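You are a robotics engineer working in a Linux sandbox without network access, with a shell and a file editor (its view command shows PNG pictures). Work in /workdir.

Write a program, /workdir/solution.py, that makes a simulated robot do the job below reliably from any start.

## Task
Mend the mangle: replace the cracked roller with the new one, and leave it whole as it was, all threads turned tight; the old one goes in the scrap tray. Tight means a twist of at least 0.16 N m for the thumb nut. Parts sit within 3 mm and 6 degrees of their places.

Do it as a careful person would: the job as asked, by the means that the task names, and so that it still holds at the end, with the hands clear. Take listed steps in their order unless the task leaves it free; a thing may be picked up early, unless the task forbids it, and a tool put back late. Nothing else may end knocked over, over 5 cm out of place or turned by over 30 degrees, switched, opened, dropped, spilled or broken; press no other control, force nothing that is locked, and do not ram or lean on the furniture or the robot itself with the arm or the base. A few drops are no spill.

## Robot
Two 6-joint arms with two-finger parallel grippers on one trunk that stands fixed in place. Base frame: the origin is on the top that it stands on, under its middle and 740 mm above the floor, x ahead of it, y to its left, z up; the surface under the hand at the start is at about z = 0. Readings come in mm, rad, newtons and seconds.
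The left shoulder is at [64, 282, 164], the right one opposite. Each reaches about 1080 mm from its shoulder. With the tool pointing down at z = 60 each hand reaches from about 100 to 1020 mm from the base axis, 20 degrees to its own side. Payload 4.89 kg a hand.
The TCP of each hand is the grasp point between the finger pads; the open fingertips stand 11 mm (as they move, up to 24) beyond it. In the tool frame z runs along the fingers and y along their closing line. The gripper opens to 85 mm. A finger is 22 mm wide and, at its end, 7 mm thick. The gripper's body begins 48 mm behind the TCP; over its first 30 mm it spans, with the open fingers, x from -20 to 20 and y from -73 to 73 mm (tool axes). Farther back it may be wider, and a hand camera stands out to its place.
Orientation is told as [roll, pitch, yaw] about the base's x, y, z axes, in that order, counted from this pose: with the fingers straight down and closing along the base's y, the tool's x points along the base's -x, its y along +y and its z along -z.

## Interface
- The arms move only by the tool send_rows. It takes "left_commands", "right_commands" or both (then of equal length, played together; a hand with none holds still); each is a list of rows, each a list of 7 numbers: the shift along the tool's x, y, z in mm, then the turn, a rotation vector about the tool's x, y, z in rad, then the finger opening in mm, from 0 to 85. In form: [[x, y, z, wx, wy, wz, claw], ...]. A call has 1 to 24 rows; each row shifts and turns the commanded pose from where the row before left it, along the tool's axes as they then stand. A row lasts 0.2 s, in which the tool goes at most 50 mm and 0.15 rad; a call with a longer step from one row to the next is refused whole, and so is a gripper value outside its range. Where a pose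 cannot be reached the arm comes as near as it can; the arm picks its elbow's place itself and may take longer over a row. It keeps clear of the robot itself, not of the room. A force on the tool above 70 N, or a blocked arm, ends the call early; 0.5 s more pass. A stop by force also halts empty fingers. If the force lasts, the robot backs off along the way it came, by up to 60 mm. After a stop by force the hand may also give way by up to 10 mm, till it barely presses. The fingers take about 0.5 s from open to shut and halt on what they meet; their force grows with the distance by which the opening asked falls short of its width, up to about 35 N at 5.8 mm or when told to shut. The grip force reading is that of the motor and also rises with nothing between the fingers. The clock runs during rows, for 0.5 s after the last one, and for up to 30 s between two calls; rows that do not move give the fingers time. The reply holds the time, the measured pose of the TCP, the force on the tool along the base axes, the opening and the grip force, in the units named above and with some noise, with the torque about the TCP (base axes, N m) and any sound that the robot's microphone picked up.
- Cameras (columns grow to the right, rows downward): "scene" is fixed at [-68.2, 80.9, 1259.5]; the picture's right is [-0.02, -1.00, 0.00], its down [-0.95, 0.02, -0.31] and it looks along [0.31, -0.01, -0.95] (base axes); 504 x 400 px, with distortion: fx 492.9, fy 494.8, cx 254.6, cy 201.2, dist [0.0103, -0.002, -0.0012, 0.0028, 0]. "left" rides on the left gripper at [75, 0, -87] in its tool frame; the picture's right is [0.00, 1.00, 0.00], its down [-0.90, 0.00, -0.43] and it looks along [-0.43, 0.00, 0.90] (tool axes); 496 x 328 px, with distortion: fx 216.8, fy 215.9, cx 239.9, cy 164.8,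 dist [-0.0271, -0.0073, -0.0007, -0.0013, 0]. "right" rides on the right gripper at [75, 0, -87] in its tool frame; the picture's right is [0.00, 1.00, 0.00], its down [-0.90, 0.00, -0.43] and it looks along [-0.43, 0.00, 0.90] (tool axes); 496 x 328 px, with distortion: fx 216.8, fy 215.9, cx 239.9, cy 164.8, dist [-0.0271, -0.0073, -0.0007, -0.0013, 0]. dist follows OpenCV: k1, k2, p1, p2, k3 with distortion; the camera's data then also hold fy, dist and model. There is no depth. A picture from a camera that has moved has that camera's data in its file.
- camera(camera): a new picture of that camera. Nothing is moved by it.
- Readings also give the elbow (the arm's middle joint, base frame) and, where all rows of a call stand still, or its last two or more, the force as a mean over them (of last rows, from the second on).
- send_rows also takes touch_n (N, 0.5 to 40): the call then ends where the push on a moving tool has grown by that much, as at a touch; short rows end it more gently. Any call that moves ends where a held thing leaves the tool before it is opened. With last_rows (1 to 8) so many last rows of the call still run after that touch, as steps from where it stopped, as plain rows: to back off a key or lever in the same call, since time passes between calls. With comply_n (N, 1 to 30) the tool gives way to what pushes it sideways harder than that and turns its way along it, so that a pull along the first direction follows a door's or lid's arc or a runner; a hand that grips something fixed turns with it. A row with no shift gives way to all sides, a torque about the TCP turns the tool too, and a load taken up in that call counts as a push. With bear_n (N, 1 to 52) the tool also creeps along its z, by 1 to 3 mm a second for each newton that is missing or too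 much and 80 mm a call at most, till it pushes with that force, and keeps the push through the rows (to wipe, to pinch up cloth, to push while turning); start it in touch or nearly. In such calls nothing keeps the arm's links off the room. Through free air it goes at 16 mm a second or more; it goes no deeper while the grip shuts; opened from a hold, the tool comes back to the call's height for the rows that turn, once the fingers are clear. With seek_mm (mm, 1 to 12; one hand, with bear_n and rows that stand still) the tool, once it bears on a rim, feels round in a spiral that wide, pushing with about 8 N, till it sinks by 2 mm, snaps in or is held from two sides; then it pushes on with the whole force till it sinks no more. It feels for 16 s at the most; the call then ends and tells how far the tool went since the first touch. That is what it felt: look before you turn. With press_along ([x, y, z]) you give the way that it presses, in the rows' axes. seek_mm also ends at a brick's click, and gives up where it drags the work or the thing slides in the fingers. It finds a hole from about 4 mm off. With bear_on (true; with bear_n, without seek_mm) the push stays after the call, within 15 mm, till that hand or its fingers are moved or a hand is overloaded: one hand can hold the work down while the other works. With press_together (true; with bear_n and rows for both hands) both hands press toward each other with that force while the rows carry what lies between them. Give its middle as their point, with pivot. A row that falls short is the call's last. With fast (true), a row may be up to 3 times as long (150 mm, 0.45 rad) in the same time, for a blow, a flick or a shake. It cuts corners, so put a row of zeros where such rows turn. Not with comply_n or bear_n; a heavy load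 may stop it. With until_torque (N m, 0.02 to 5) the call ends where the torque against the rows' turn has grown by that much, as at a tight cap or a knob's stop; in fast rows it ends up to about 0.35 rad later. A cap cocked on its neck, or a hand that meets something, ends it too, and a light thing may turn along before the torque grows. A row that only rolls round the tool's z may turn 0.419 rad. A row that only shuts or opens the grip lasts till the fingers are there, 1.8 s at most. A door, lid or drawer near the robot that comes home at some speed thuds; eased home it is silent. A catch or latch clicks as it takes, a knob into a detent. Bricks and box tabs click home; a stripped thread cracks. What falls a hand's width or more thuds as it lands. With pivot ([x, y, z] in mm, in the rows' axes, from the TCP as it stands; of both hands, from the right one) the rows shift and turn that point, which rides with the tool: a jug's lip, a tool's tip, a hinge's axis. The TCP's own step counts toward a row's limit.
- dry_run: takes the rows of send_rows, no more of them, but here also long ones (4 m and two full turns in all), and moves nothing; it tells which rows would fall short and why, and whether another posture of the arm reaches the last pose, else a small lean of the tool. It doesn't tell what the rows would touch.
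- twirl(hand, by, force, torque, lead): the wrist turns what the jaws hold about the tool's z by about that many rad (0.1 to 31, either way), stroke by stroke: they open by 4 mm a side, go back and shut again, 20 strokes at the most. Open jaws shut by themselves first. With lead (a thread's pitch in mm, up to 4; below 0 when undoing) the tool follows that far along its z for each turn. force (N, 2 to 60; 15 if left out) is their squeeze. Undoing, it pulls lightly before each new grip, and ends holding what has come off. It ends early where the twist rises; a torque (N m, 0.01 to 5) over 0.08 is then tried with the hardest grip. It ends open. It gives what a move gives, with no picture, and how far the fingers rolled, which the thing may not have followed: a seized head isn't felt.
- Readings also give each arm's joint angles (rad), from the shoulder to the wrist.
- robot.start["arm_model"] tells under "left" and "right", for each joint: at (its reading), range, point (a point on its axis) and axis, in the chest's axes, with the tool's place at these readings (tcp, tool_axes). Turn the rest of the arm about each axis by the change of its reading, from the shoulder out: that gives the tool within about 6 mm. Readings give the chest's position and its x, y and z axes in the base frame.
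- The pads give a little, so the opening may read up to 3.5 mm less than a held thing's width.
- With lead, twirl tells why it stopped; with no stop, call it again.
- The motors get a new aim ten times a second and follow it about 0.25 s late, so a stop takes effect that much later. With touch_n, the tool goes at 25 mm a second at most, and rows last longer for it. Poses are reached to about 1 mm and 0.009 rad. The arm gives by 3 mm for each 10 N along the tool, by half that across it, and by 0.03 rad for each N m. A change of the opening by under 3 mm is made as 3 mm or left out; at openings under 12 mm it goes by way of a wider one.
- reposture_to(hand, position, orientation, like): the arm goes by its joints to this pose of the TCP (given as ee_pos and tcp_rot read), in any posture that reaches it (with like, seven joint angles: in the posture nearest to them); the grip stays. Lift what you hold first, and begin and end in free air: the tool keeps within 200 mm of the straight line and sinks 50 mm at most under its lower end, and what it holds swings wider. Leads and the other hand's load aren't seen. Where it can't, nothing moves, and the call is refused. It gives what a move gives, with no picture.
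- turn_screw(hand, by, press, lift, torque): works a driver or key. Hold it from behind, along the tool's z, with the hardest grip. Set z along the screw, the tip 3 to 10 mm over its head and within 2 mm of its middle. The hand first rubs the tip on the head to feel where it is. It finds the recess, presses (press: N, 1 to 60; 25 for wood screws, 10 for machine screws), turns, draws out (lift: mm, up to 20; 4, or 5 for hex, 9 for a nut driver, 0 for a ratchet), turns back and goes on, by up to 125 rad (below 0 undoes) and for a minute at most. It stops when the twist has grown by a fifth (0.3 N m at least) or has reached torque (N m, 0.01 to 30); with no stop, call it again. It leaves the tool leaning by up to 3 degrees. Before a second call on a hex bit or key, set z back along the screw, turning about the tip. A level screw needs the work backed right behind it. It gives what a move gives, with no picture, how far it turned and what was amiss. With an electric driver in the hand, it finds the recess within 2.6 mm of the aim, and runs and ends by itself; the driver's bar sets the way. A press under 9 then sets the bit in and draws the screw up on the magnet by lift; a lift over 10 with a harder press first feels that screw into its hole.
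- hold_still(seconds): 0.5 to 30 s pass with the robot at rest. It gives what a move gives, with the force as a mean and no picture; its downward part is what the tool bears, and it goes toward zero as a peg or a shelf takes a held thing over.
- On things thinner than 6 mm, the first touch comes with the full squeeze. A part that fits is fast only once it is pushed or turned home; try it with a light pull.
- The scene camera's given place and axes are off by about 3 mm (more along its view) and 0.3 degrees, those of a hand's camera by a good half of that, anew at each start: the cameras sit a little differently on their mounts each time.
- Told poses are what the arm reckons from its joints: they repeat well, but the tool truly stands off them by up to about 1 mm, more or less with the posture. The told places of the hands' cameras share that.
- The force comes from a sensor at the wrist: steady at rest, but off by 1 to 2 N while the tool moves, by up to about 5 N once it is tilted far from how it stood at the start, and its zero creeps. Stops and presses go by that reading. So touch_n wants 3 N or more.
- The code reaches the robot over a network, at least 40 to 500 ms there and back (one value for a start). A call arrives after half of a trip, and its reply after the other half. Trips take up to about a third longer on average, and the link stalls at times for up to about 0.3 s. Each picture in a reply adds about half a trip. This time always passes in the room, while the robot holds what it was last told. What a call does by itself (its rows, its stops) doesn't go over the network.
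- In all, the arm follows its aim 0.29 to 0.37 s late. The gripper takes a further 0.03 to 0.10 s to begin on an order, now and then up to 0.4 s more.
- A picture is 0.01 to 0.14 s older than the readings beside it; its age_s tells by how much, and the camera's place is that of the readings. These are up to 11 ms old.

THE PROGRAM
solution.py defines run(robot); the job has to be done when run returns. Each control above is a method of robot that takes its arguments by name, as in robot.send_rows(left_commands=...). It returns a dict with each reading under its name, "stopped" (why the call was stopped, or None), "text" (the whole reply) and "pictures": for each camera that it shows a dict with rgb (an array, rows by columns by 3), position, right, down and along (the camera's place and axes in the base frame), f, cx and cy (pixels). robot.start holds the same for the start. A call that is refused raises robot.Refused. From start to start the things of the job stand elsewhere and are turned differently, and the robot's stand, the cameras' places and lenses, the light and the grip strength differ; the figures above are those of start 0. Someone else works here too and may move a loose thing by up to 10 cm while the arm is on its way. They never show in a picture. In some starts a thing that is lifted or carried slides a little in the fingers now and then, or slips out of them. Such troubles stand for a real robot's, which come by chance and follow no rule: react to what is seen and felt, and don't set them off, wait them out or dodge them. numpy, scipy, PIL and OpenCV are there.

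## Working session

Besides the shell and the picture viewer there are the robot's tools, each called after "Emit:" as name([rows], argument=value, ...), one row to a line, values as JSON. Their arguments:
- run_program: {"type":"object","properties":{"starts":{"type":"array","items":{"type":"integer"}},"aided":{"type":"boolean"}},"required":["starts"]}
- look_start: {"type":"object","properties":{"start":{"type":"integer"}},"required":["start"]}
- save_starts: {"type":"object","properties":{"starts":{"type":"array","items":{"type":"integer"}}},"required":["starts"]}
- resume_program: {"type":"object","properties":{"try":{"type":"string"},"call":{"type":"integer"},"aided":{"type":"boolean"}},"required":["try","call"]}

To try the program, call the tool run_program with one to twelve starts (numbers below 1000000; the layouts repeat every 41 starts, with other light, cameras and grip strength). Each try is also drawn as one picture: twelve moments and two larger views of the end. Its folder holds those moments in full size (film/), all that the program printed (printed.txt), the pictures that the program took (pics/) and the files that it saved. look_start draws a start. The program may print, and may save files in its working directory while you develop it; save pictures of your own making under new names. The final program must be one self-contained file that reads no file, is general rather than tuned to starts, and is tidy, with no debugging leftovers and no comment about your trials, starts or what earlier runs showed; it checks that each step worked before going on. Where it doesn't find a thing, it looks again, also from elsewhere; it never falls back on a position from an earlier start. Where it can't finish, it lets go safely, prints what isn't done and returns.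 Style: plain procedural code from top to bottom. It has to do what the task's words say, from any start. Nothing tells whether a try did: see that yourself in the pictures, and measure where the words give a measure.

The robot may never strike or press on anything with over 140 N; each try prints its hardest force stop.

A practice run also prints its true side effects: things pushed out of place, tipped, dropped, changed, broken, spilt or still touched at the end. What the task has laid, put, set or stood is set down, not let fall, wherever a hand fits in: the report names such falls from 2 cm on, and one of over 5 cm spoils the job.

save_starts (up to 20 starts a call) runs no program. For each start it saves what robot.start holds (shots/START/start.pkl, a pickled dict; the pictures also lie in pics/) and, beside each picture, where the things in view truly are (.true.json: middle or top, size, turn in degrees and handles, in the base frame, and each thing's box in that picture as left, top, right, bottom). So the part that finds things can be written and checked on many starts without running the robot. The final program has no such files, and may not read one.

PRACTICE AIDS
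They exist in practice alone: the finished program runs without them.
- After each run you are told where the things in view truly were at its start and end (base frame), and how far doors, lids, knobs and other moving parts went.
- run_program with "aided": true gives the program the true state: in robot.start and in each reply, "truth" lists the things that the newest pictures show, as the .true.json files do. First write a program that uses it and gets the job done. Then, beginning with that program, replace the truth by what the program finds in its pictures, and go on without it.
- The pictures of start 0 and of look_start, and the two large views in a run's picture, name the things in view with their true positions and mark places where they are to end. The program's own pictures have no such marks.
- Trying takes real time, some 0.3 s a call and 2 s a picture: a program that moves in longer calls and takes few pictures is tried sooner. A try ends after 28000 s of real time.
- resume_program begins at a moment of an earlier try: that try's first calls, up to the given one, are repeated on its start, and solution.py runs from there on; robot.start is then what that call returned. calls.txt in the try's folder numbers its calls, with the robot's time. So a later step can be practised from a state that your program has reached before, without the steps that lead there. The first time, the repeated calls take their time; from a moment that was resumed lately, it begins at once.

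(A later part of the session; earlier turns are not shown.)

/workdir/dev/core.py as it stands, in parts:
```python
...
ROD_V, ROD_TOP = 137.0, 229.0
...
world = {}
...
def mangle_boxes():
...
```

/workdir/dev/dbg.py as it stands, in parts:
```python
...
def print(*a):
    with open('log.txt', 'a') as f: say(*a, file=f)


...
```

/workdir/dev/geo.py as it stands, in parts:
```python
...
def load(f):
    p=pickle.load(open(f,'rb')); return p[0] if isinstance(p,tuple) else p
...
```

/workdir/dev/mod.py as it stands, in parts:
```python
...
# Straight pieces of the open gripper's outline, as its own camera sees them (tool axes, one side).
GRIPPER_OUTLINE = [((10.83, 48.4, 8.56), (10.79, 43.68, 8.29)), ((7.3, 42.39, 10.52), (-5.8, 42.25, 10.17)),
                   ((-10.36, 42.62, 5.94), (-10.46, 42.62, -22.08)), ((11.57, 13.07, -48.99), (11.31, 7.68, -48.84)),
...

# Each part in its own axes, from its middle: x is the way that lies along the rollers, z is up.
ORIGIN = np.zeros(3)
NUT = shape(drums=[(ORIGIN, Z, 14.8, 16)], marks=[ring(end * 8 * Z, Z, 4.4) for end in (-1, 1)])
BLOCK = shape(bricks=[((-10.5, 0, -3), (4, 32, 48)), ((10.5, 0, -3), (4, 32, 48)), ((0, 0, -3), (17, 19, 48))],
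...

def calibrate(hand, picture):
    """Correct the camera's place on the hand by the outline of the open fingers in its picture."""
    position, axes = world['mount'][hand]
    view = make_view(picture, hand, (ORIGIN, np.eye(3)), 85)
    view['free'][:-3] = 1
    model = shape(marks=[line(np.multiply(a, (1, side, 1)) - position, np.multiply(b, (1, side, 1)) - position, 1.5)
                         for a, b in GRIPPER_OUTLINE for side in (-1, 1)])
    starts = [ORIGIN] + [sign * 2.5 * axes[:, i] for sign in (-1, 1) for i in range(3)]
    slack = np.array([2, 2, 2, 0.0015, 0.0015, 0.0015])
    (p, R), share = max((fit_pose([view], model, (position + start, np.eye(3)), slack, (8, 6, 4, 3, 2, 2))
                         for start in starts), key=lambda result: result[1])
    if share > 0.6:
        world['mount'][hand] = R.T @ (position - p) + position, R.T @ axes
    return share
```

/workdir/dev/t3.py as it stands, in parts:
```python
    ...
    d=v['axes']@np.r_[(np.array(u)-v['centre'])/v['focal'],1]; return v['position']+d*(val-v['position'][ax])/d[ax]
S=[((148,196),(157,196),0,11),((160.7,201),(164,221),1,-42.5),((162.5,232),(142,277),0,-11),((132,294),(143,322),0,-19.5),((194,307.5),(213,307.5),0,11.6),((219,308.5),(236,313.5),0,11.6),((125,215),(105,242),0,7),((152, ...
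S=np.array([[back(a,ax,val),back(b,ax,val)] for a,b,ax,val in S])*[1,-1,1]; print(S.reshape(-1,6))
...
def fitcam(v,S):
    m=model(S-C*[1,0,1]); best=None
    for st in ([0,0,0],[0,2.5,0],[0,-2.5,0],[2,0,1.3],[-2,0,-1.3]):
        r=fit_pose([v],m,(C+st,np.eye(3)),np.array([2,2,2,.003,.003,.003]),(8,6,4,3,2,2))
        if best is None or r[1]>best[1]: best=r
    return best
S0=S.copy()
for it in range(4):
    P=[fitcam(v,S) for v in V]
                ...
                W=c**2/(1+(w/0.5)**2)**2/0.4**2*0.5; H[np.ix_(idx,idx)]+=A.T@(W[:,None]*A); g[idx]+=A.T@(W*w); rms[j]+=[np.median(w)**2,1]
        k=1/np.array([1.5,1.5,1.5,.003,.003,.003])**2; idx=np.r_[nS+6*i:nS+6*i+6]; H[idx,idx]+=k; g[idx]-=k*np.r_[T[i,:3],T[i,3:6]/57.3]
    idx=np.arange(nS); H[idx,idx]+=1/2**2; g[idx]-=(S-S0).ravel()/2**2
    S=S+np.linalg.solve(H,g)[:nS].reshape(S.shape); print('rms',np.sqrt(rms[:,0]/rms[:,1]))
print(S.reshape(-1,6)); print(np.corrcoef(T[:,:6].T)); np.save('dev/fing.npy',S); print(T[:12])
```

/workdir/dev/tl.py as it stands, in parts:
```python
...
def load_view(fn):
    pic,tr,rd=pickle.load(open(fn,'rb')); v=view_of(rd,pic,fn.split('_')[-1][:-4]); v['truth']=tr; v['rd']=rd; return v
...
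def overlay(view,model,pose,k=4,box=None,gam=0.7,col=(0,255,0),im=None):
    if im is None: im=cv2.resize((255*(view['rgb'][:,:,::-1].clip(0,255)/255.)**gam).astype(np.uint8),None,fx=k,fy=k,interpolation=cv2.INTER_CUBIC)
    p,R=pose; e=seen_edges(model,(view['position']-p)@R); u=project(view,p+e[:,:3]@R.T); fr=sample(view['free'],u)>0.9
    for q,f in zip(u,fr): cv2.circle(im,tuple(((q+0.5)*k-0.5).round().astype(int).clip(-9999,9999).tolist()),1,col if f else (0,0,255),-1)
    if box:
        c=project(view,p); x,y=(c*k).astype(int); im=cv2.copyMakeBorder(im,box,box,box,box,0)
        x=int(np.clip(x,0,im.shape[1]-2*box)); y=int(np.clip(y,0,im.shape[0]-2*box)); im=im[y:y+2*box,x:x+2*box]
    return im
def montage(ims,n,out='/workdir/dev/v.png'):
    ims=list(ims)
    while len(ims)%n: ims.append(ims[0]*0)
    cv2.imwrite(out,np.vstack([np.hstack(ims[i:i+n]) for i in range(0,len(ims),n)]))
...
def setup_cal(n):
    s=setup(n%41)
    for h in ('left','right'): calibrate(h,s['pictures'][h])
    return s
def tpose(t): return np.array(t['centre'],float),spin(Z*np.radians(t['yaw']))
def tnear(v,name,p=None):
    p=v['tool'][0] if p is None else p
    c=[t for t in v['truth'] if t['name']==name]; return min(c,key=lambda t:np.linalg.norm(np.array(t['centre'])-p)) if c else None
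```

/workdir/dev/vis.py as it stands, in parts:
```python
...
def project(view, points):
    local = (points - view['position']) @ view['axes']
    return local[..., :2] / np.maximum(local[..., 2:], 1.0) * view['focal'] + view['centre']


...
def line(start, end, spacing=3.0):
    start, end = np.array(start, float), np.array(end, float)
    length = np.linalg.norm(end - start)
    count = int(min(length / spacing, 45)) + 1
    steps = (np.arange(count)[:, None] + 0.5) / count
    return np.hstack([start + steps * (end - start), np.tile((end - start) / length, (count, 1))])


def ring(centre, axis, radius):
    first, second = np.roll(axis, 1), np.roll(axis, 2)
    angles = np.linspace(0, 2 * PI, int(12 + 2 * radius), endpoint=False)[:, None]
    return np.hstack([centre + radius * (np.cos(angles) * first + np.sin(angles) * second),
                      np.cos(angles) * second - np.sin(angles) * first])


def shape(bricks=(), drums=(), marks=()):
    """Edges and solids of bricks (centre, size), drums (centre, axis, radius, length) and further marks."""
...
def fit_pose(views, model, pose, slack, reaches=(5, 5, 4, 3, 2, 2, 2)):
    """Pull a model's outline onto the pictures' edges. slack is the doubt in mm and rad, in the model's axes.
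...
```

View /workdir/dev/v.png

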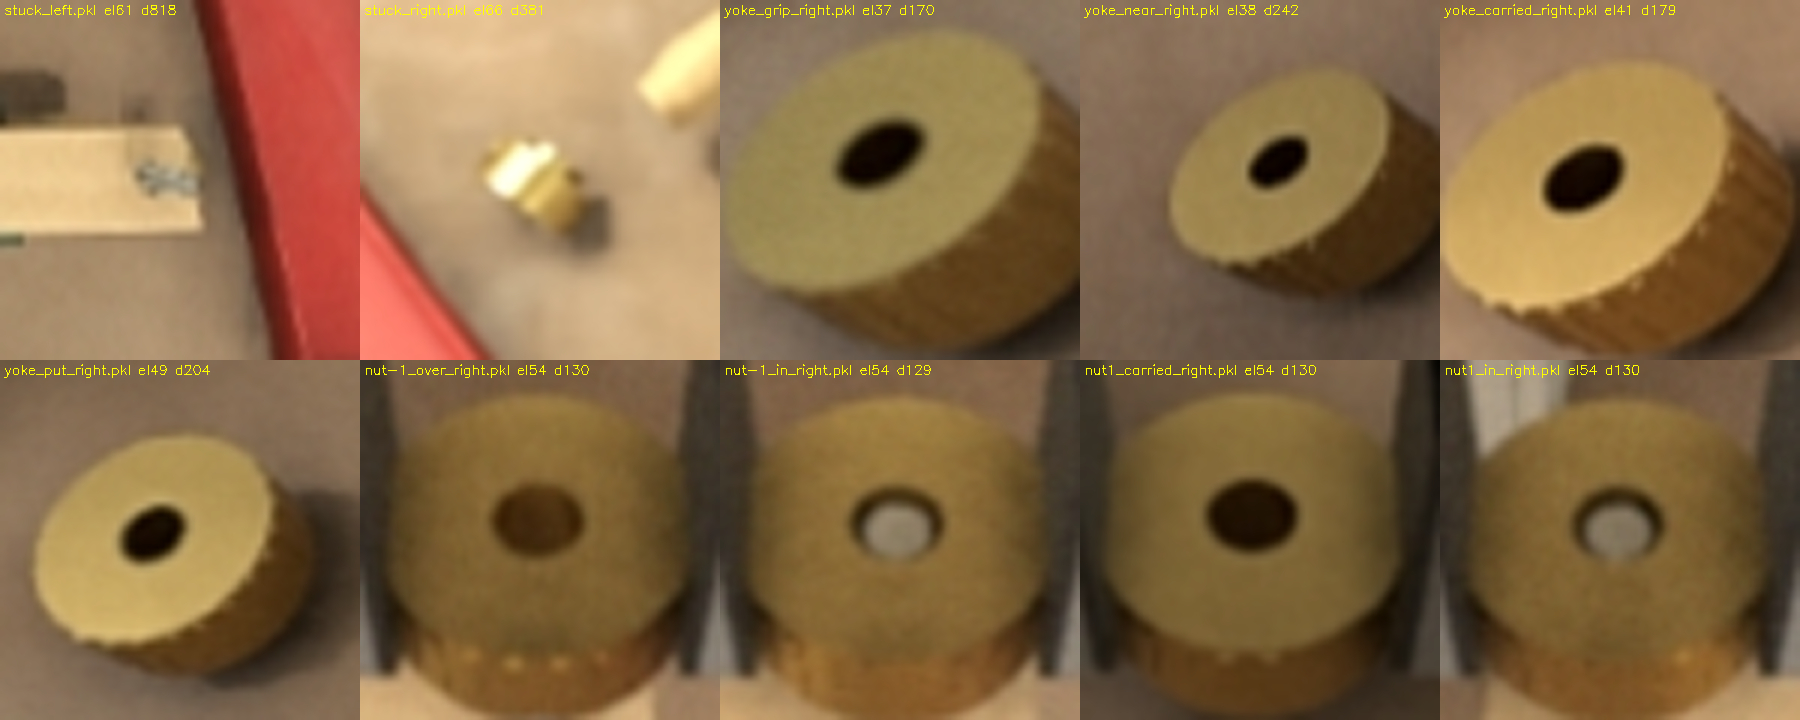

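```bash
cd /workdir; cat > dev/t6.py <<'E'
exec(open('/workdir/dev/tl.py').read())
which=sys.argv[1]
def gather(tags,name,starts=(2,3,4,6,10,12,13,15),far=330):
    out=[]
    for n in starts:
        setup_cal(n)
        for tag in tags:
            for fn in glob.glob(f'runs/016_start{n}/p*{tag}*.pkl')[:1]:
                v=load_view(fn)
                for t in v['truth']:
                    if t['name']!=name: continue
                    u=project(v,tpose(t)[0])
                    if np.linalg.norm(tpose(t)[0]-v['position'])<far and 30<u[0]<460 and 20<u[1]<215 and (t['centre'][2]<60 or 'over' in tag or 'carried' in tag): out.append((v,tpose(t)))
    return out
if which=='nut':
    D=gather(['nut-1_near','nut1_carried','nut-1_over','yoke_near','yoke_put'],'thumb nut'); sl=np.array([3,3,1,1e-4,1e-4,1e-4])
    P=dict(r=14.8,t=12,h=4.4)
    mk=lambda r,t,h: shape(drums=[((8-t/2)*Z,Z,r,t)],marks=[ring(8*Z,Z,h)])
if which=='block':
    D=gather(['block-1_near','block1_near','block1_over','new_over','block1_far'],'bearing block'); sl=np.array([3,3,1,1e-4,1e-4,.1])
    P=dict(w=12.5,g=8.5,b=16,top=21,web=9,wt=21,r=7.5,bt=27)
    mk=lambda w,g,b,top,web,wt,r,bt: shape(bricks=[((s*(w+g)/2,0,(top-27)/2),(w-g,2*b,top+27)) for s in(-1,1)]+[((0,0,(wt-27)/2),(2*g,2*web,wt+27))],drums=[((bt+wt)/2*Z,Z,r,bt-wt)])
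if which=='yoke':
    D=gather(['yoke_far','yoke_near','yoke_put','blockover','block1_far'],'yoke bar',far=450); sl=np.array([3,3,.5,1e-4,1e-4,.05])
    P=dict(l=152,w=16,t=8,h=5)
    mk=lambda l,w,t,h: shape(bricks=[((0,0,(t-8)/2),(2*l,2*w,t+8))],marks=[ring(s*137*X+t*Z,Z,h) for s in(-1,1)])
if which=='roller':
    D=gather(['new_far','new_near','survey_left'],'new roller',far=650); sl=np.array([3,3,.5,1e-4,1e-4,.05])
    P=dict(r=21,l=85,j=8.2,L=114)
    mk=lambda r,l,j,L: shape(drums=[(ORIGIN,X,r,2*l),(ORIGIN,X,j,2*L)])
print(len(D)); D=D[:50]
M=mk(**P); D=[(v,fit_pose([v],M,p,sl)[0],p) for v,p in D]
def ev(P):
    M=mk(**P); return np.mean([fit_pose([v],M,p,sl,(2,2))[1] for v,p,_ in D])
b=ev(P); print(b)
for step in (1,0.5,0.25):
    for k in P:
        for sg in (1,-1):
            while True:
                Q=dict(P); Q[k]+=sg*step; e=ev(Q)
                if e<=b+1e-3: break
                P,b=Q,e
    print(P,round(b,3))
M=mk(**P); E=np.array([fit_pose([v],M,p,sl)[0][0]-t[0] for v,p,t in D]); print(E.mean(0),E.std(0))
E
(python3 dev/t6.py nut; python3 dev/t6.py yoke) > /tmp/a.txt & (python3 dev/t6.py block; python3 dev/t6.py roller) > /tmp/b.txt; wait; cat /tmp/a.txt /tmp/b.txt
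```

```text
64
0.6693025596506972
{'r': 14.8, 't': 12, 'h': 4.4} 0.669
{'r': 14.8, 't': 12, 'h': 3.9000000000000004} 0.728
{'r': 14.8, 't': 11.75, 'h': 3.9000000000000004} 0.734
[ 0.54 -0.62  0.74] [0.9  0.48 0.48]
40
0.7825654223705122
{'l': 152, 'w': 16, 't': 6, 'h': 5} 0.823
{'l': 152, 'w': 16, 't': 6, 'h': 4.5} 0.826
{'l': 152, 'w': 16, 't': 6, 'h': 4.75} 0.828
[ 0.26  0.46 -0.11] [0.83 0.8  0.09]
40
0.4898063270111944
{'w': 11.5, 'g': 9.5, 'b': 16, 'top': 21, 'web': 9, 'wt': 21, 'r': 7.5, 'bt': 28} 0.545
{'w': 11.5, 'g': 9.0, 'b': 15.5, 'top': 21, 'web': 9, 'wt': 21, 'r': 7.5, 'bt': 28} 0.56
{'w': 11.75, 'g': 9.0, 'b': 15.75, 'top': 20.75, 'web': 9, 'wt': 21, 'r': 7.5, 'bt': 28} 0.57
[-0.05 -0.94 -0.45] [0.61 1.   0.32]
24
0.6013464383770718
{'r': 21, 'l': 84, 'j': 8.2, 'L': 115} 0.645
{'r': 21, 'l': 83.5, 'j': 8.2, 'L': 115} 0.65
{'r': 21, 'l': 83.5, 'j': 8.45, 'L': 115} 0.651
[-0.9  -0.86 -0.2 ] [0.95 0.66 0.19]
```

```bash
cd /workdir; python3 - <<'E'
s=open('dev/mod.py').read()
a=s.index("NUT = shape"); b=s.index("def calibrate")
s=s[:a]+'''NUT = shape(drums=[(2 * Z, Z, 14.8, 12), (-6 * Z, Z, 8.5, 4)], marks=[ring(end * 8 * Z, Z, 3.9) for end in (-1, 1)])
BLOCK = shape(bricks=[((-10.4, 0, -3), (2.8, 31.5, 48)), ((10.4, 0, -3), (2.8, 31.5, 48)), ((0, 0, -3), (18, 18, 48))],
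              drums=[(24.3 * Z, Z, 7.5, 6.6)])
YOKE = shape(bricks=[(ORIGIN, (304, 32, 16))],
             marks=[ring(side * ROD_V * X + end * 8 * Z, Z, 4.75) for side in (-1, 1) for end in (-1, 1)])
ROLLER = shape(drums=[(ORIGIN, X, 21, 168), (ORIGIN, X, 8.4, 229)])


'''+s[b:]
open('dev/mod.py','w').write(s)
E
cat > dev/t7.py <<'E'
exec(open('/workdir/dev/tl.py').read())
ON=shape(drums=[(2*Z,Z,14.8,12)])
for n in (2,3,4,6,8,10,11,12,13,15,17,19):
    s=setup_cal(n); out=[]; Vs=[]
    for fn in sorted(glob.glob(f'runs/016_start{n}/p*calib*.pkl')):
        v=load_view(fn); t=tnear(v,'thumb nut'); c=tpose(t)[0]; c[0]=round(c[0]+2,-1)-1.7; c[1]=round((c[1]+137)/50)*50-137
        pose,sh=fit_pose([v],ON,(c,np.eye(3)),np.array([3,3,1e-4,1e-4,1e-4,1e-4])); out.append((pose[0]-c,v['tool'][1],sh)); Vs.append(v)
    m=np.mean([o[0] for o in out],0); tb=np.array([(o[0]-m)@o[1] for o in out])[:,:2]
    pose,sh=fit_pose(Vs,ON,(c,np.eye(3)),np.array([3,3,3,1e-4,1e-4,1e-4]))
    pic=pickle.load(open(fn,'rb'))[0]; e=pic['position']-v['tool'][1]@[75,0,-87]-v['tool'][0]
    print(n,'mean',m[:2],'e',e,'toolbias',tb.mean(0),'sd',tb.std(0),'joint',pose[0]-c,np.round([o[2] for o in out],2))
E
python3 dev/t7.py
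```

```text
2 mean [0.08 0.12] e [ 0.1   1.03 -0.8 ] toolbias [ 0.66 -0.26] sd [0.2  0.03] joint [-0.04  0.06 -0.64] [0.55 0.56 0.66 0.5 ]
3 mean [-0.08 -0.06] e [ 0.28 -0.86 -0.75] toolbias [ 0.54 -0.23] sd [0.26 0.14] joint [-0.22 -0.12 -0.29] [0.55 0.52 0.61 0.47]
4 mean [ 0.06 -0.25] e [-0.7  -0.96 -0.7 ] toolbias [ 0.44 -0.1 ] sd [0.14 0.11] joint [-0.15 -0.26 -0.25] [0.55 0.5  0.58 0.46]
6 mean [-0.22 -0.33] e [ 0.88 -0.06 -0.75] toolbias [ 0.19 -0.25] sd [0.25 0.11] joint [-0.39 -0.41  0.33] [0.54 0.52 0.62 0.47]
8 mean [-0.18  0.01] e [ 0.43 -0.95 -0.95] toolbias [ 0.26 -0.26] sd [0.2  0.15] joint [-0.26 -0.04  0.11] [0.53 0.48 0.58 0.53]
10 mean [-0.12 -0.08] e [ 0.39  0.91 -0.67] toolbias [ 0.76 -0.14] sd [0.18 0.12] joint [-0.37 -0.26 -0.87] [0.55 0.53 0.63 0.51]
11 mean [-0.19 -0.33] e [ 0.2   1.27 -1.3 ] toolbias [ 0.22 -0.21] sd [0.24 0.17] joint [-0.42 -0.37  0.37] [0.54 0.5  0.57 0.41]
12 mean [-1.    0.08] e [-0.81  0.07 -0.47] toolbias [ 0.85 -0.16] sd [0.16 0.13] joint [-1.27 -0.01 -1.02] [0.53 0.46 0.57 0.46]
13 mean [-0.45 -0.3 ] e [ 1.6   0.05 -1.  ] toolbias [ 0.61 -0.21] sd [0.1  0.15] joint [-0.53 -0.42 -0.66] [0.57 0.53 0.62 0.49]
15 mean [-0.06 -0.21] e [ 0.4  -1.21 -1.3 ] toolbias [ 0.44 -0.04] sd [0.27 0.09] joint [-0.32 -0.25 -0.11] [0.56 0.51 0.61 0.48]
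17 mean [-0.36 -0.35] e [ 0.01 -0.79 -0.7 ] toolbias [ 0.6  -0.17] sd [0.21 0.15] joint [-0.66 -0.49 -0.39] [0.55 0.5  0.58 0.4 ]
19 mean [ 0.21 -0.46] e [-0.77 -0.33 -0.75] toolbias [ 0.41 -0.22] sd [0.27 0.18] joint [-0.05 -0.61  0.1 ] [0.51 0.47 0.56 0.42]
```

```bash
cd /workdir; for d in "- 0.5" "+ 0.5"; do sed -i "s/'centre': matrix\[:2, 2\].*}/'centre': matrix[:2, 2] $d}/" dev/vis.py; echo $d; python3 dev/t7.py | sed 's/.*toolbias/toolbias/' | cut -c1-62 | head -8; done
```

```text
- 0.5
toolbias [ 0.5  -0.17] sd [0.22 0.06] joint [-0.08  0.08 -0.3 
toolbias [ 0.39 -0.14] sd [0.28 0.15] joint [-0.3  -0.12  0.02
toolbias [ 0.31 -0.02] sd [0.16 0.11] joint [-0.16 -0.27  0.04
toolbias [ 0.01 -0.16] sd [0.27 0.13] joint [-0.4  -0.38  0.68
toolbias [ 0.11 -0.16] sd [0.21 0.16] joint [-0.32 -0.03  0.45
toolbias [ 0.6  -0.03] sd [0.19 0.13] joint [-0.35 -0.22 -0.55
toolbias [ 0.07 -0.13] sd [0.25 0.18] joint [-0.44 -0.36  0.7 
toolbias [ 0.68 -0.08] sd [0.19 0.14] joint [-1.31  0.02 -0.69
+ 0.5
toolbias [ 0.83 -0.38] sd [0.19 0.04] joint [-0.01  0.07 -1.  
toolbias [ 0.7  -0.33] sd [0.25 0.12] joint [-0.15 -0.12 -0.66
toolbias [ 0.58 -0.18] sd [0.11 0.12] joint [-0.13 -0.26 -0.55
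toolbias [ 0.35 -0.34] sd [0.23 0.08] joint [-0.33 -0.44  0.01
toolbias [ 0.42 -0.35] sd [0.18 0.13] joint [-0.28 -0.04 -0.21
toolbias [ 0.94 -0.23] sd [0.17 0.11] joint [-0.36 -0.27 -1.22
toolbias [ 0.37 -0.31] sd [0.24 0.16] joint [-0.36 -0.37 -0.  
toolbias [ 1.02 -0.27] sd [0.14 0.13] joint [-1.2  -0.02 -1.38
```

```bash
cd /workdir; sed -i "s/'centre': matrix\[:2, 2\].*}/'centre': matrix[:2, 2] - 0.5}/" dev/vis.py; sed -i 's/((132,294),(143,322),0,-19.5),//; s/\[2,2,2,.003,.003,.003\]/[2,2,2,.0015,.0015,.0015]/; s/\[1.5,1.5,1.5,.003,.003,.003\]/[1.4,1.4,1.4,.0015,.0015,.0015]/; s/range(4):/range(5):/; s/it==3/it==4/' dev/t3.py; python3 dev/t3.py | grep -E "mean|rms" | tail -3; python3 - <<'E'
import numpy as np,re,textwrap
S=np.load('dev/fing.npy').round(2)
items=[f"({tuple(a.tolist())}, {tuple(b.tolist())})" for a,b in S]
txt='GRIPPER_OUTLINE = ['+(',\n'+' '*19).join(', '.join(items[i:i+2]) for i in range(0,len(items),2))+']\n'
s=open('dev/mod.py').read(); a=s.index('GRIPPER_OUTLINE ='); b=s.index('\n# Each part')
open('dev/mod.py','w').write(s[:a]+txt+s[b:]); print(txt)
E
python3 dev/t7.py | sed 's/ e \[.*toolbias/ toolbias/' | cut -c1-90
```

```text
mean [ 0.03  0.02 -0.02 -0.   -0.    0.    0.89] std [1.1  1.25 1.59 0.01 0.01 0.01 0.03] min share 0.7944374821373964
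rms [0.29 0.16 0.11 0.15 0.09 0.08 0.05]
mean [ 0.04  0.03 -0.02 -0.   -0.    0.    0.89] std [1.1  1.25 1.59 0.01 0.01 0.01 0.03] min share 0.7938819994995931
GRIPPER_OUTLINE = [((10.99, 47.98, 7.92), (11.08, 43.3, 7.49)), ((6.68, 42.0, 9.6), (-6.53, 41.84, 9.02)),
                   ((-9.26, 41.97, 5.54), (-9.48, 42.05, -22.33)), ((11.69, 12.89, -49.16), (11.36, 7.51, -48.98)),
                   ((11.35, 5.84, -49.48), (11.37, 1.0, -50.8)), ((7.59, 55.67, -2.13), (7.69, 55.65, -19.66)),
                   ((11.84, 43.65, 3.94), (11.93, 43.6, -23.62))]

2 mean [0.09 0.14] toolbias [ 0.31 -0.2 ] sd [0.22 0.05] joint [-0.05  0.09 -0.02] [0.54 0
3 mean [-0.07 -0.05] toolbias [ 0.21 -0.14] sd [0.28 0.16] joint [-0.27 -0.11  0.31] [0.54
4 mean [ 0.07 -0.24] toolbias [ 0.13 -0.01] sd [0.17 0.11] joint [-0.13 -0.24  0.3 ] [0.53
6 mean [-0.22 -0.33] toolbias [-0.18 -0.16] sd [0.27 0.12] joint [-0.38 -0.36  0.96] [0.53
8 mean [-0.17  0.01] toolbias [-0.09 -0.15] sd [0.21 0.16] joint [-0.3  -0.01  0.75] [0.52
10 mean [-0.12 -0.08] toolbias [ 0.45 -0.03] sd [0.2  0.13] joint [-0.31 -0.21 -0.31] [0.5
11 mean [-0.17 -0.32] toolbias [-0.09 -0.11] sd [0.24 0.18] joint [-0.41 -0.34  0.95] [0.5
12 mean [-1.    0.07] toolbias [ 0.52 -0.08] sd [0.19 0.15] joint [-1.27  0.03 -0.4 ] [0.5
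13 mean [-0.46 -0.3 ] toolbias [ 0.3  -0.07] sd [0.12 0.16] joint [-0.58 -0.38 -0.04] [0.5
15 mean [-0.05 -0.2 ] toolbias [0.1  0.08] sd [0.28 0.1 ] joint [-0.29 -0.21  0.46] [0.56 
17 mean [-0.35 -0.34] toolbias [ 0.26 -0.06] sd [0.21 0.16] joint [-0.6  -0.41  0.13] [0.5
19 mean [ 0.21 -0.44] toolbias [ 0.07 -0.14] sd [0.27 0.18] joint [-0.04 -0.56  0.7 ] [0.5
```

```bash
cd /workdir; cat > dev/t8.py <<'E'
exec(open('/workdir/dev/tl.py').read())
ims=[]
LEAF=shape(marks=[line((s*210,-96,0),(s*210,0,265)) for s in(-1,1)]+[line((s*210,96,0),(s*210,0,265)) for s in(-1,1)]+[line((-210,y,z),(210,y,z)) for y,z in((-96,0),(96,0),(0,265))])
for n,tag in ((3,'p003'),(17,'p015'),(19,'p048'),(6,'p001')):
    s=setup_cal(n); v=load_view(glob.glob(f'runs/016_start{n}/{tag}*')[0])
    T={}
    for fn in glob.glob(f'runs/016_start{n}/p00*.pkl')+glob.glob(f'runs/016_start{n}/p03*.pkl'):
        for t in pickle.load(open(fn,'rb'))[1]: T[t['name']]=t
    for f in glob.glob(f'shots/{n}/pics/*.true.json'):
        import json
        for t in json.load(open(f))['things']: T[t['name']]=t
    p,R=tpose(T['mangle leaflet']); im=overlay(v,LEAF,(p*[1,1,0],R),2)
    if 'roller cradle' in T: im=overlay(v,shape(bricks=[(ORIGIN,(140,60,26))]),tpose(T['roller cradle']),2,im=im)
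    p=tpose(T['scrap'] | {'centre':T['scrap']['top']})[0]; im=overlay(v,shape(bricks=[(ORIGIN,(280,115,30))]),(p*[1,1,0]+15*Z,np.eye(3)),2,im=im)
    world['origin']=p*[1,1,0]+[-20,345,0]; world['yaw']=0
    for c,R,h in mangle_boxes(): im=overlay(v,shape(bricks=[(ORIGIN,2*h)]),(c,R),2,im=im,col=(255,0,0))
    ims.append(im[::-1,::-1])
montage(ims,2)
E
python3 dev/t8.py
```

```text
(no output)
```

View /workdir/dev/v.png

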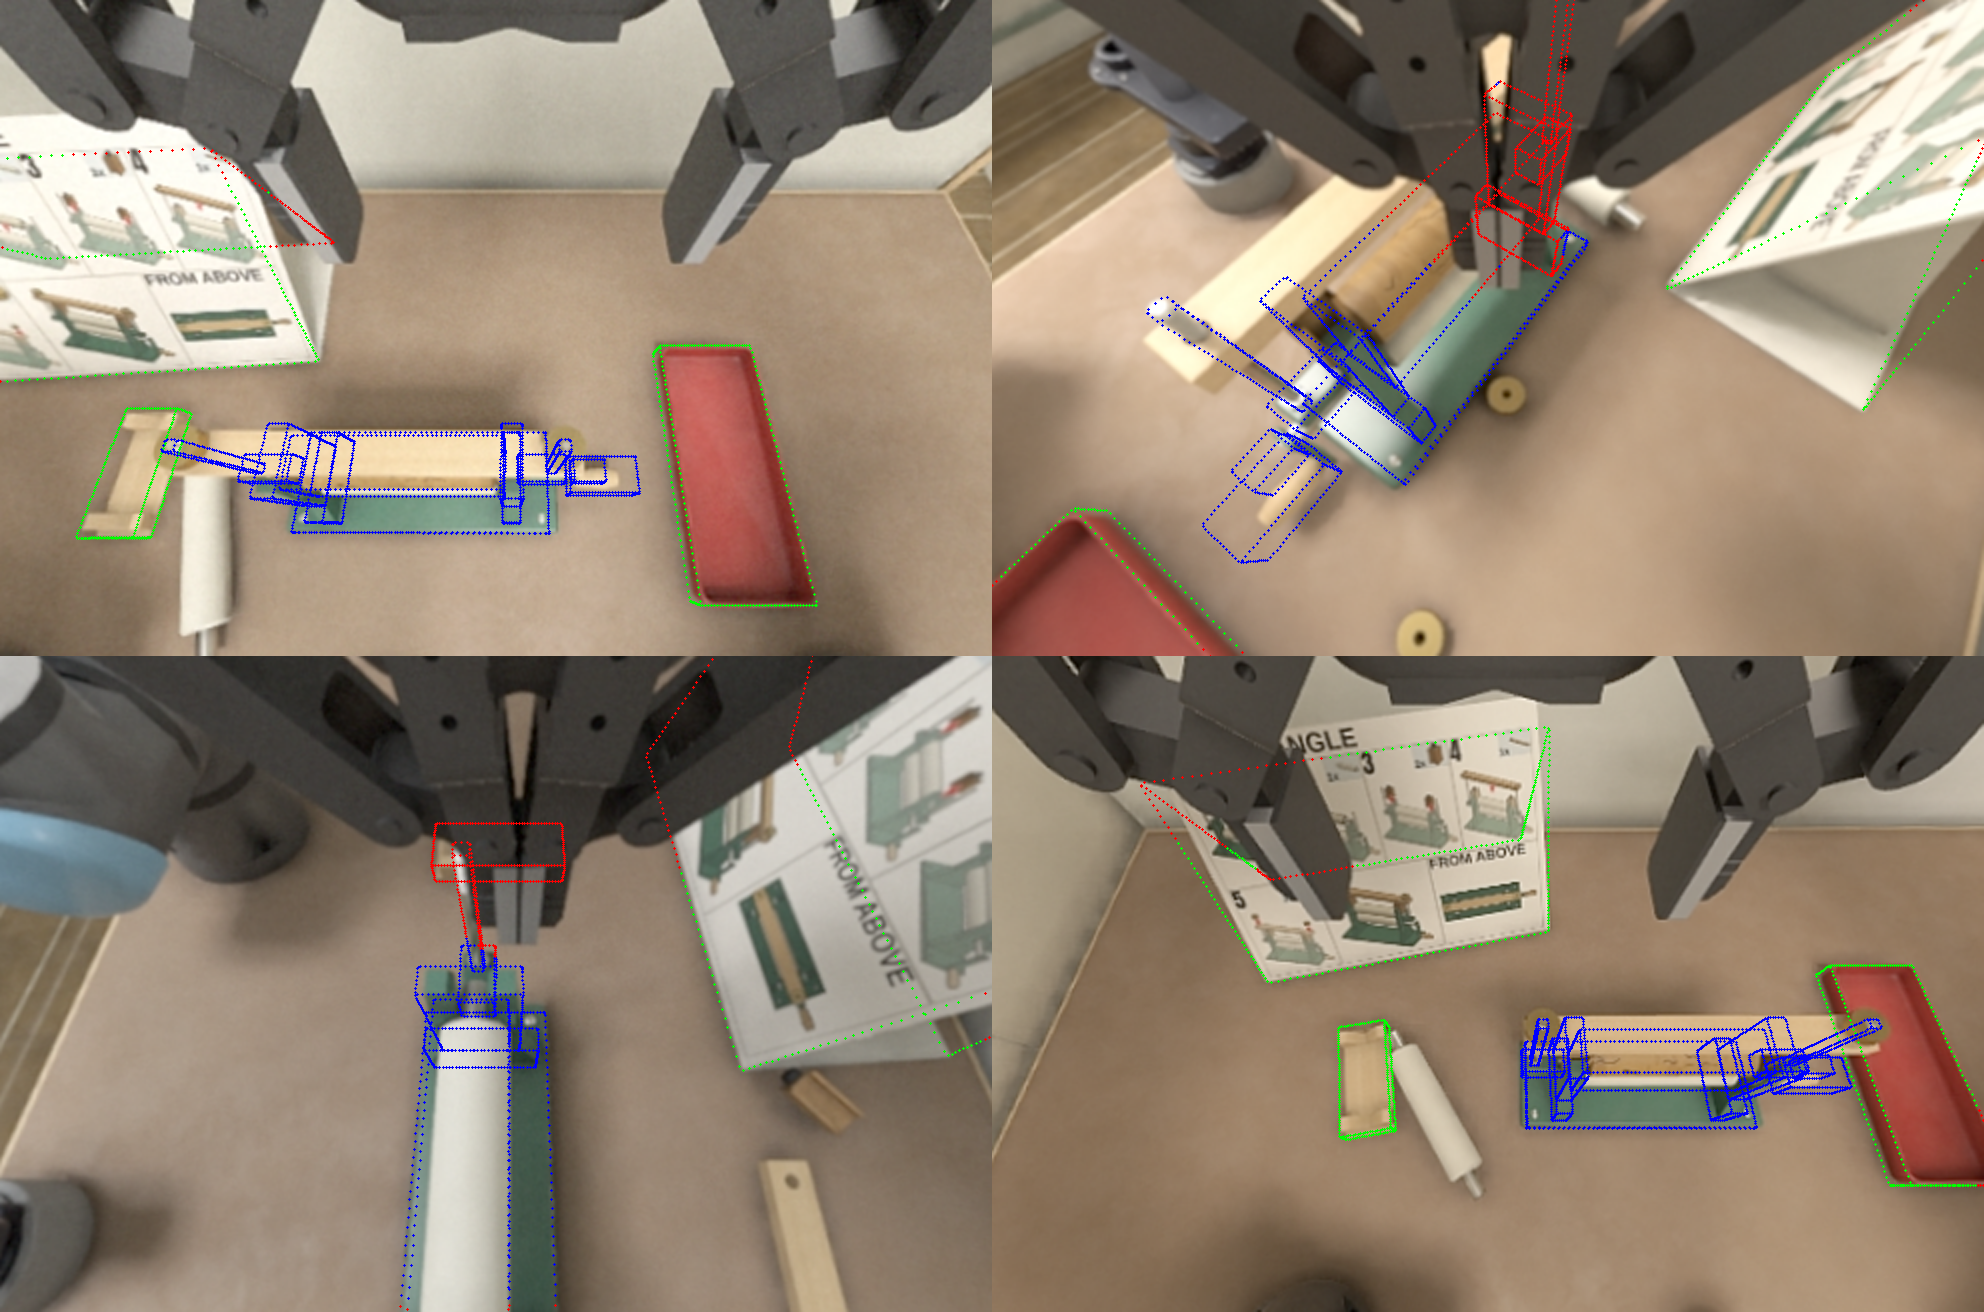

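```bash
cd /workdir; ls dev; cat dev/core.py
```

```text
core.py
cstat.py
dbg.py
fing.npy
g1.py
g2.py
geo.py
lib0.py
lib1.py
m0.png
m1.png
m2.png
m3.png
mod.py
mont.py
skel.py
summ.py
t1.py
t2.py
t3.py
t4.py
t5.py
t6.py
t7.py
t8.py
t_arm.py
t_fing.py
tl.py
up.py
v.png
v2.png
vis.py
import numpy as np
import cv2
from scipy.spatial.transform import Rotation

PI = np.pi
X, Y, Z = np.eye(3)

# The mangle's frame: u across it, v along its rollers, z up from the table.
ROD_V, ROD_TOP = 137.0, 229.0
BLOCK_V = 100.0
ROLLER_Z, BLOCK_Z, YOKE_Z, NUT_Z = 130.0, 139.0, 193.0, 209.0
THREAD_PITCH = 1.25
TRAVEL_Z = 300.0

world = {}


class Stuck(Exception):
    """A step of the job could not be finished."""


# ---------------------------------------------------------------- geometry

def spin(vector):
    return Rotation.from_rotvec(vector).as_matrix()


def wrap(angle):
    return (angle + PI) % (2 * PI) - PI


def heading(yaw):
    return np.array([np.cos(yaw), np.sin(yaw), 0.0])


def tool_axes(yaw, pitch=0.0, roll=0.0):
    """Tool axes for fingers down and the camera looking along yaw."""
    return Rotation.from_euler('xyz', [roll, pitch, yaw]).as_matrix() @ np.diag([-1.0, 1.0, -1.0])


def on_mangle(u, v, z):
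    return world['origin'] + spin(Z * world['yaw']) @ np.array([u, v, z], float)


def tip_reach(opening):
    """How far the fingertips stand beyond the TCP."""
    return np.sqrt(57.15 ** 2 - (opening / 2 - 4.9) ** 2) - 32.8


# ---------------------------------------------------------------- arm model and clearances

def arm_posture(hand, p, R):
    """Swing, wrist roll and link spheres (x, y, z, radius) for a pose, or None if out of reach."""
    side = 1.0 if hand == 'right' else -1.0
    shoulder = world['shoulder'][hand]
    wrist = p - 242 * R[:, 2]
    dx, dy = (wrist - shoulder)[:2]
    if np.hypot(dx, dy) < 170:
        return None
    swing = np.arctan2(dy, dx) - side * np.arcsin(134 / np.hypot(dx, dy))
    out, inward = heading(swing), side * heading(swing + PI / 2)
    last = side * np.cross(R[:, 2], inward)
    last /= np.linalg.norm(last)
    fore = wrist - 100 * last - 127 * inward
    far, high = (fore - shoulder) @ out, fore[2] - shoulder[2]
    span = np.hypot(far, high)
    if not 170 < span < 808:
        return None
    lift = np.arctan2(high, far) + np.arccos((425 ** 2 + span ** 2 - 392 ** 2) / (850 * span))
    elbow = shoulder + 425 * (np.cos(lift) * out + np.sin(lift) * Z)
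    roll = np.arctan2(np.cross(R[:, 0], last) @ R[:, 2], -R[:, 0] @ last)
    links = [(shoulder, shoulder + 150 * inward, 66), (shoulder + 138 * inward, elbow + 138 * inward, 50),
             (elbow, elbow + 150 * inward, 64), (elbow, fore, 48), (fore - 15 * inward, fore + 127 * inward, 46),
             (wrist - 100 * last, wrist, 46), (wrist - 15 * R[:, 2], p - 115 * R[:, 2], 43)]
    spheres = [np.c_[np.linspace(a, b, 10), np.full(10, r)] for a, b, r in links]
    return swing, roll, np.vstack(spheres)


def hand_spheres(p, R, opening):
    half, tip = opening / 2, tip_reach(opening)
    finger = [(half + 3.5, tip - 4, 4, 7), (half + 5, tip - 13, 6, 5), (half + 7, tip - 25, 8, 3),
              (half + 13, tip - 42, 13, 6), (half / 2 + 34, tip - 60, 16, 4), (48, -75, 20, 0)]
    local = [(sx * x, sy * y, z, r) for y, z, r, x in finger for sx in (-1, 1) for sy in (-1, 1)]
    local = np.array(local + [(0, 0, -84, 38), (45, 0, -118, 22), (82, 0, -102, 28)], float)
    return np.c_[p + local[:, :3] @ R.T, local[:, 3]]


def box(centre, R, size):
    return np.asarray(centre, float), R, np.asarray(size, float) / 2


def mangle_boxes():
    R = spin(Z * world['yaw'])
    pieces = [(0, 0, 5, 110, 282, 10), (0, 0, 110, 44, 186, 86), (0, -175, 88, 20, 30, 24), (0, -195, 48, 36, 70, 36)]
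    for side in (-1, 1):
        pieces += [(0, side * 100, 28, 90, 18, 56), (0, side * 100, 110, 60, 18, 110),
                   (0, side * 128, 105, 24, 44, 26), (0, side * ROD_V, 170, 8, 8, 120)]
    return [box(on_mangle(*piece[:3]), R, piece[3:]) for piece in pieces]


def gap(spheres, boxes):
    """Least distance between any of the spheres and any of the boxes."""
    least = np.inf
    for centre, R, half in boxes:
        over = np.abs((spheres[:, :3] - centre) @ R) - half
        distance = np.linalg.norm(np.maximum(over, 0), axis=1) + np.minimum(over.max(axis=1), 0)
        least = min(least, (distance - spheres[:, 3]).min())
    return least


# ---------------------------------------------------------------- moving

def reading(hand, name):
    return world['reply'][hand + '_' + name]


def measured(hand):
    roll, pitch, yaw = reading(hand, 'tcp_rot')
    return np.array(reading(hand, 'ee_pos'), float), tool_axes(yaw, pitch, roll)


def force(hand):
    return np.array(world['reply'].get(hand + '_mean force', reading(hand, 'wrist_force')), float)


def wrist_roll(hand):
    """The last joint, counted as a turn about the tool's z."""
    return reading(hand, 'joint angles')[6] * (1 if hand == 'right' else -1)


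def rest(hand, count=2, jaw=None):
    return [[0, 0, 0, 0, 0, 0, world['jaw'][hand] if jaw is None else jaw]] * count


def send(hand, rows, **options):
    """Play rows and keep track of the commanded pose. Returns why they were stopped, or None."""
    for first in range(0, len(rows), 24):
        part = [[float(value) for value in row] for row in rows[first:first + 24]]
        reply = world['reply'] = world['robot'].send_rows(**{hand + '_commands': part}, **options)
        world['jaw'][hand] = part[-1][6]
        if reply['stopped']:
            world['aim'][hand] = measured(hand)
            log(hand, 'STOP ' + reply['stopped'][:100])
            return reply['stopped']
        p, R = world['aim'][hand]
        for row in part:
            p, R = p + R @ row[:3], R @ spin(row[3:6])
        world['aim'][hand] = p, R
    return None


def path(hand, start, goal, step):
    """Poses along a straight line, turning the way that the last joint's range allows."""
    (p0, R0), (p1, R1) = start, goal
    first, last = arm_posture(hand, p0, R0), arm_posture(hand, p1, R1)
    turn = wrap(np.arctan2(R1[1, 1], R1[0, 1]) - np.arctan2(R0[1, 1], R0[0, 1]))
    if first and last:
        allowed = (last[0] - first[0]) - (last[1] - first[1])
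        turn += 2 * PI * np.round((allowed - turn) / (2 * PI))
    lean = Rotation.from_matrix((spin(Z * turn) @ R0).T @ R1).as_rotvec()
    count = int(max(np.linalg.norm(p1 - p0) / step, (abs(turn) + np.linalg.norm(lean)) / 0.148)) + 1
    return [(p0 + t * (p1 - p0), spin(Z * turn * t) @ R0 @ spin(lean * t)) for t in np.linspace(0, 1, count + 1)]


def move(hand, p, R=None, jaw=None, step=45.0, pause=0, **options):
    start = world['aim'][hand]
    jaw = world['jaw'][hand] if jaw is None else jaw
    poses = path(hand, start, (np.asarray(p, float), start[1] if R is None else R), step)
    rows = [[*(Ra.T @ (pb - pa)), *Rotation.from_matrix(Ra.T @ Rb).as_rotvec(), jaw]
            for (pa, Ra), (pb, Rb) in zip(poses, poses[1:])]
    return send(hand, rows + rest(hand, pause, jaw), **options)


def move_exactly(hand, p, R=None, jaw=None, step=45.0):
    """In free air: go to the pose, and take out what the measured pose is still off."""
    R = world['aim'][hand][1] if R is None else R
    for _ in range(3):
        stopped = move(hand, p, R, jaw, step, pause=2)
        if stopped:
            return stopped
        at, axes = world['aim'][hand] = measured(hand)
        if np.linalg.norm(at - p) < 0.45 and Rotation.from_matrix(axes.T @ R).magnitude() < 0.005:
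            break
    return None


def roll_rows(angle, jaw, advance=0.0, rate=0.415):
    count = int(abs(angle) / rate) + 1
    return [[0, 0, advance / count, 0, 0, angle / count, jaw]] * count


def set_jaw(hand, jaw):
    return send(hand, rest(hand, 2, jaw))
```

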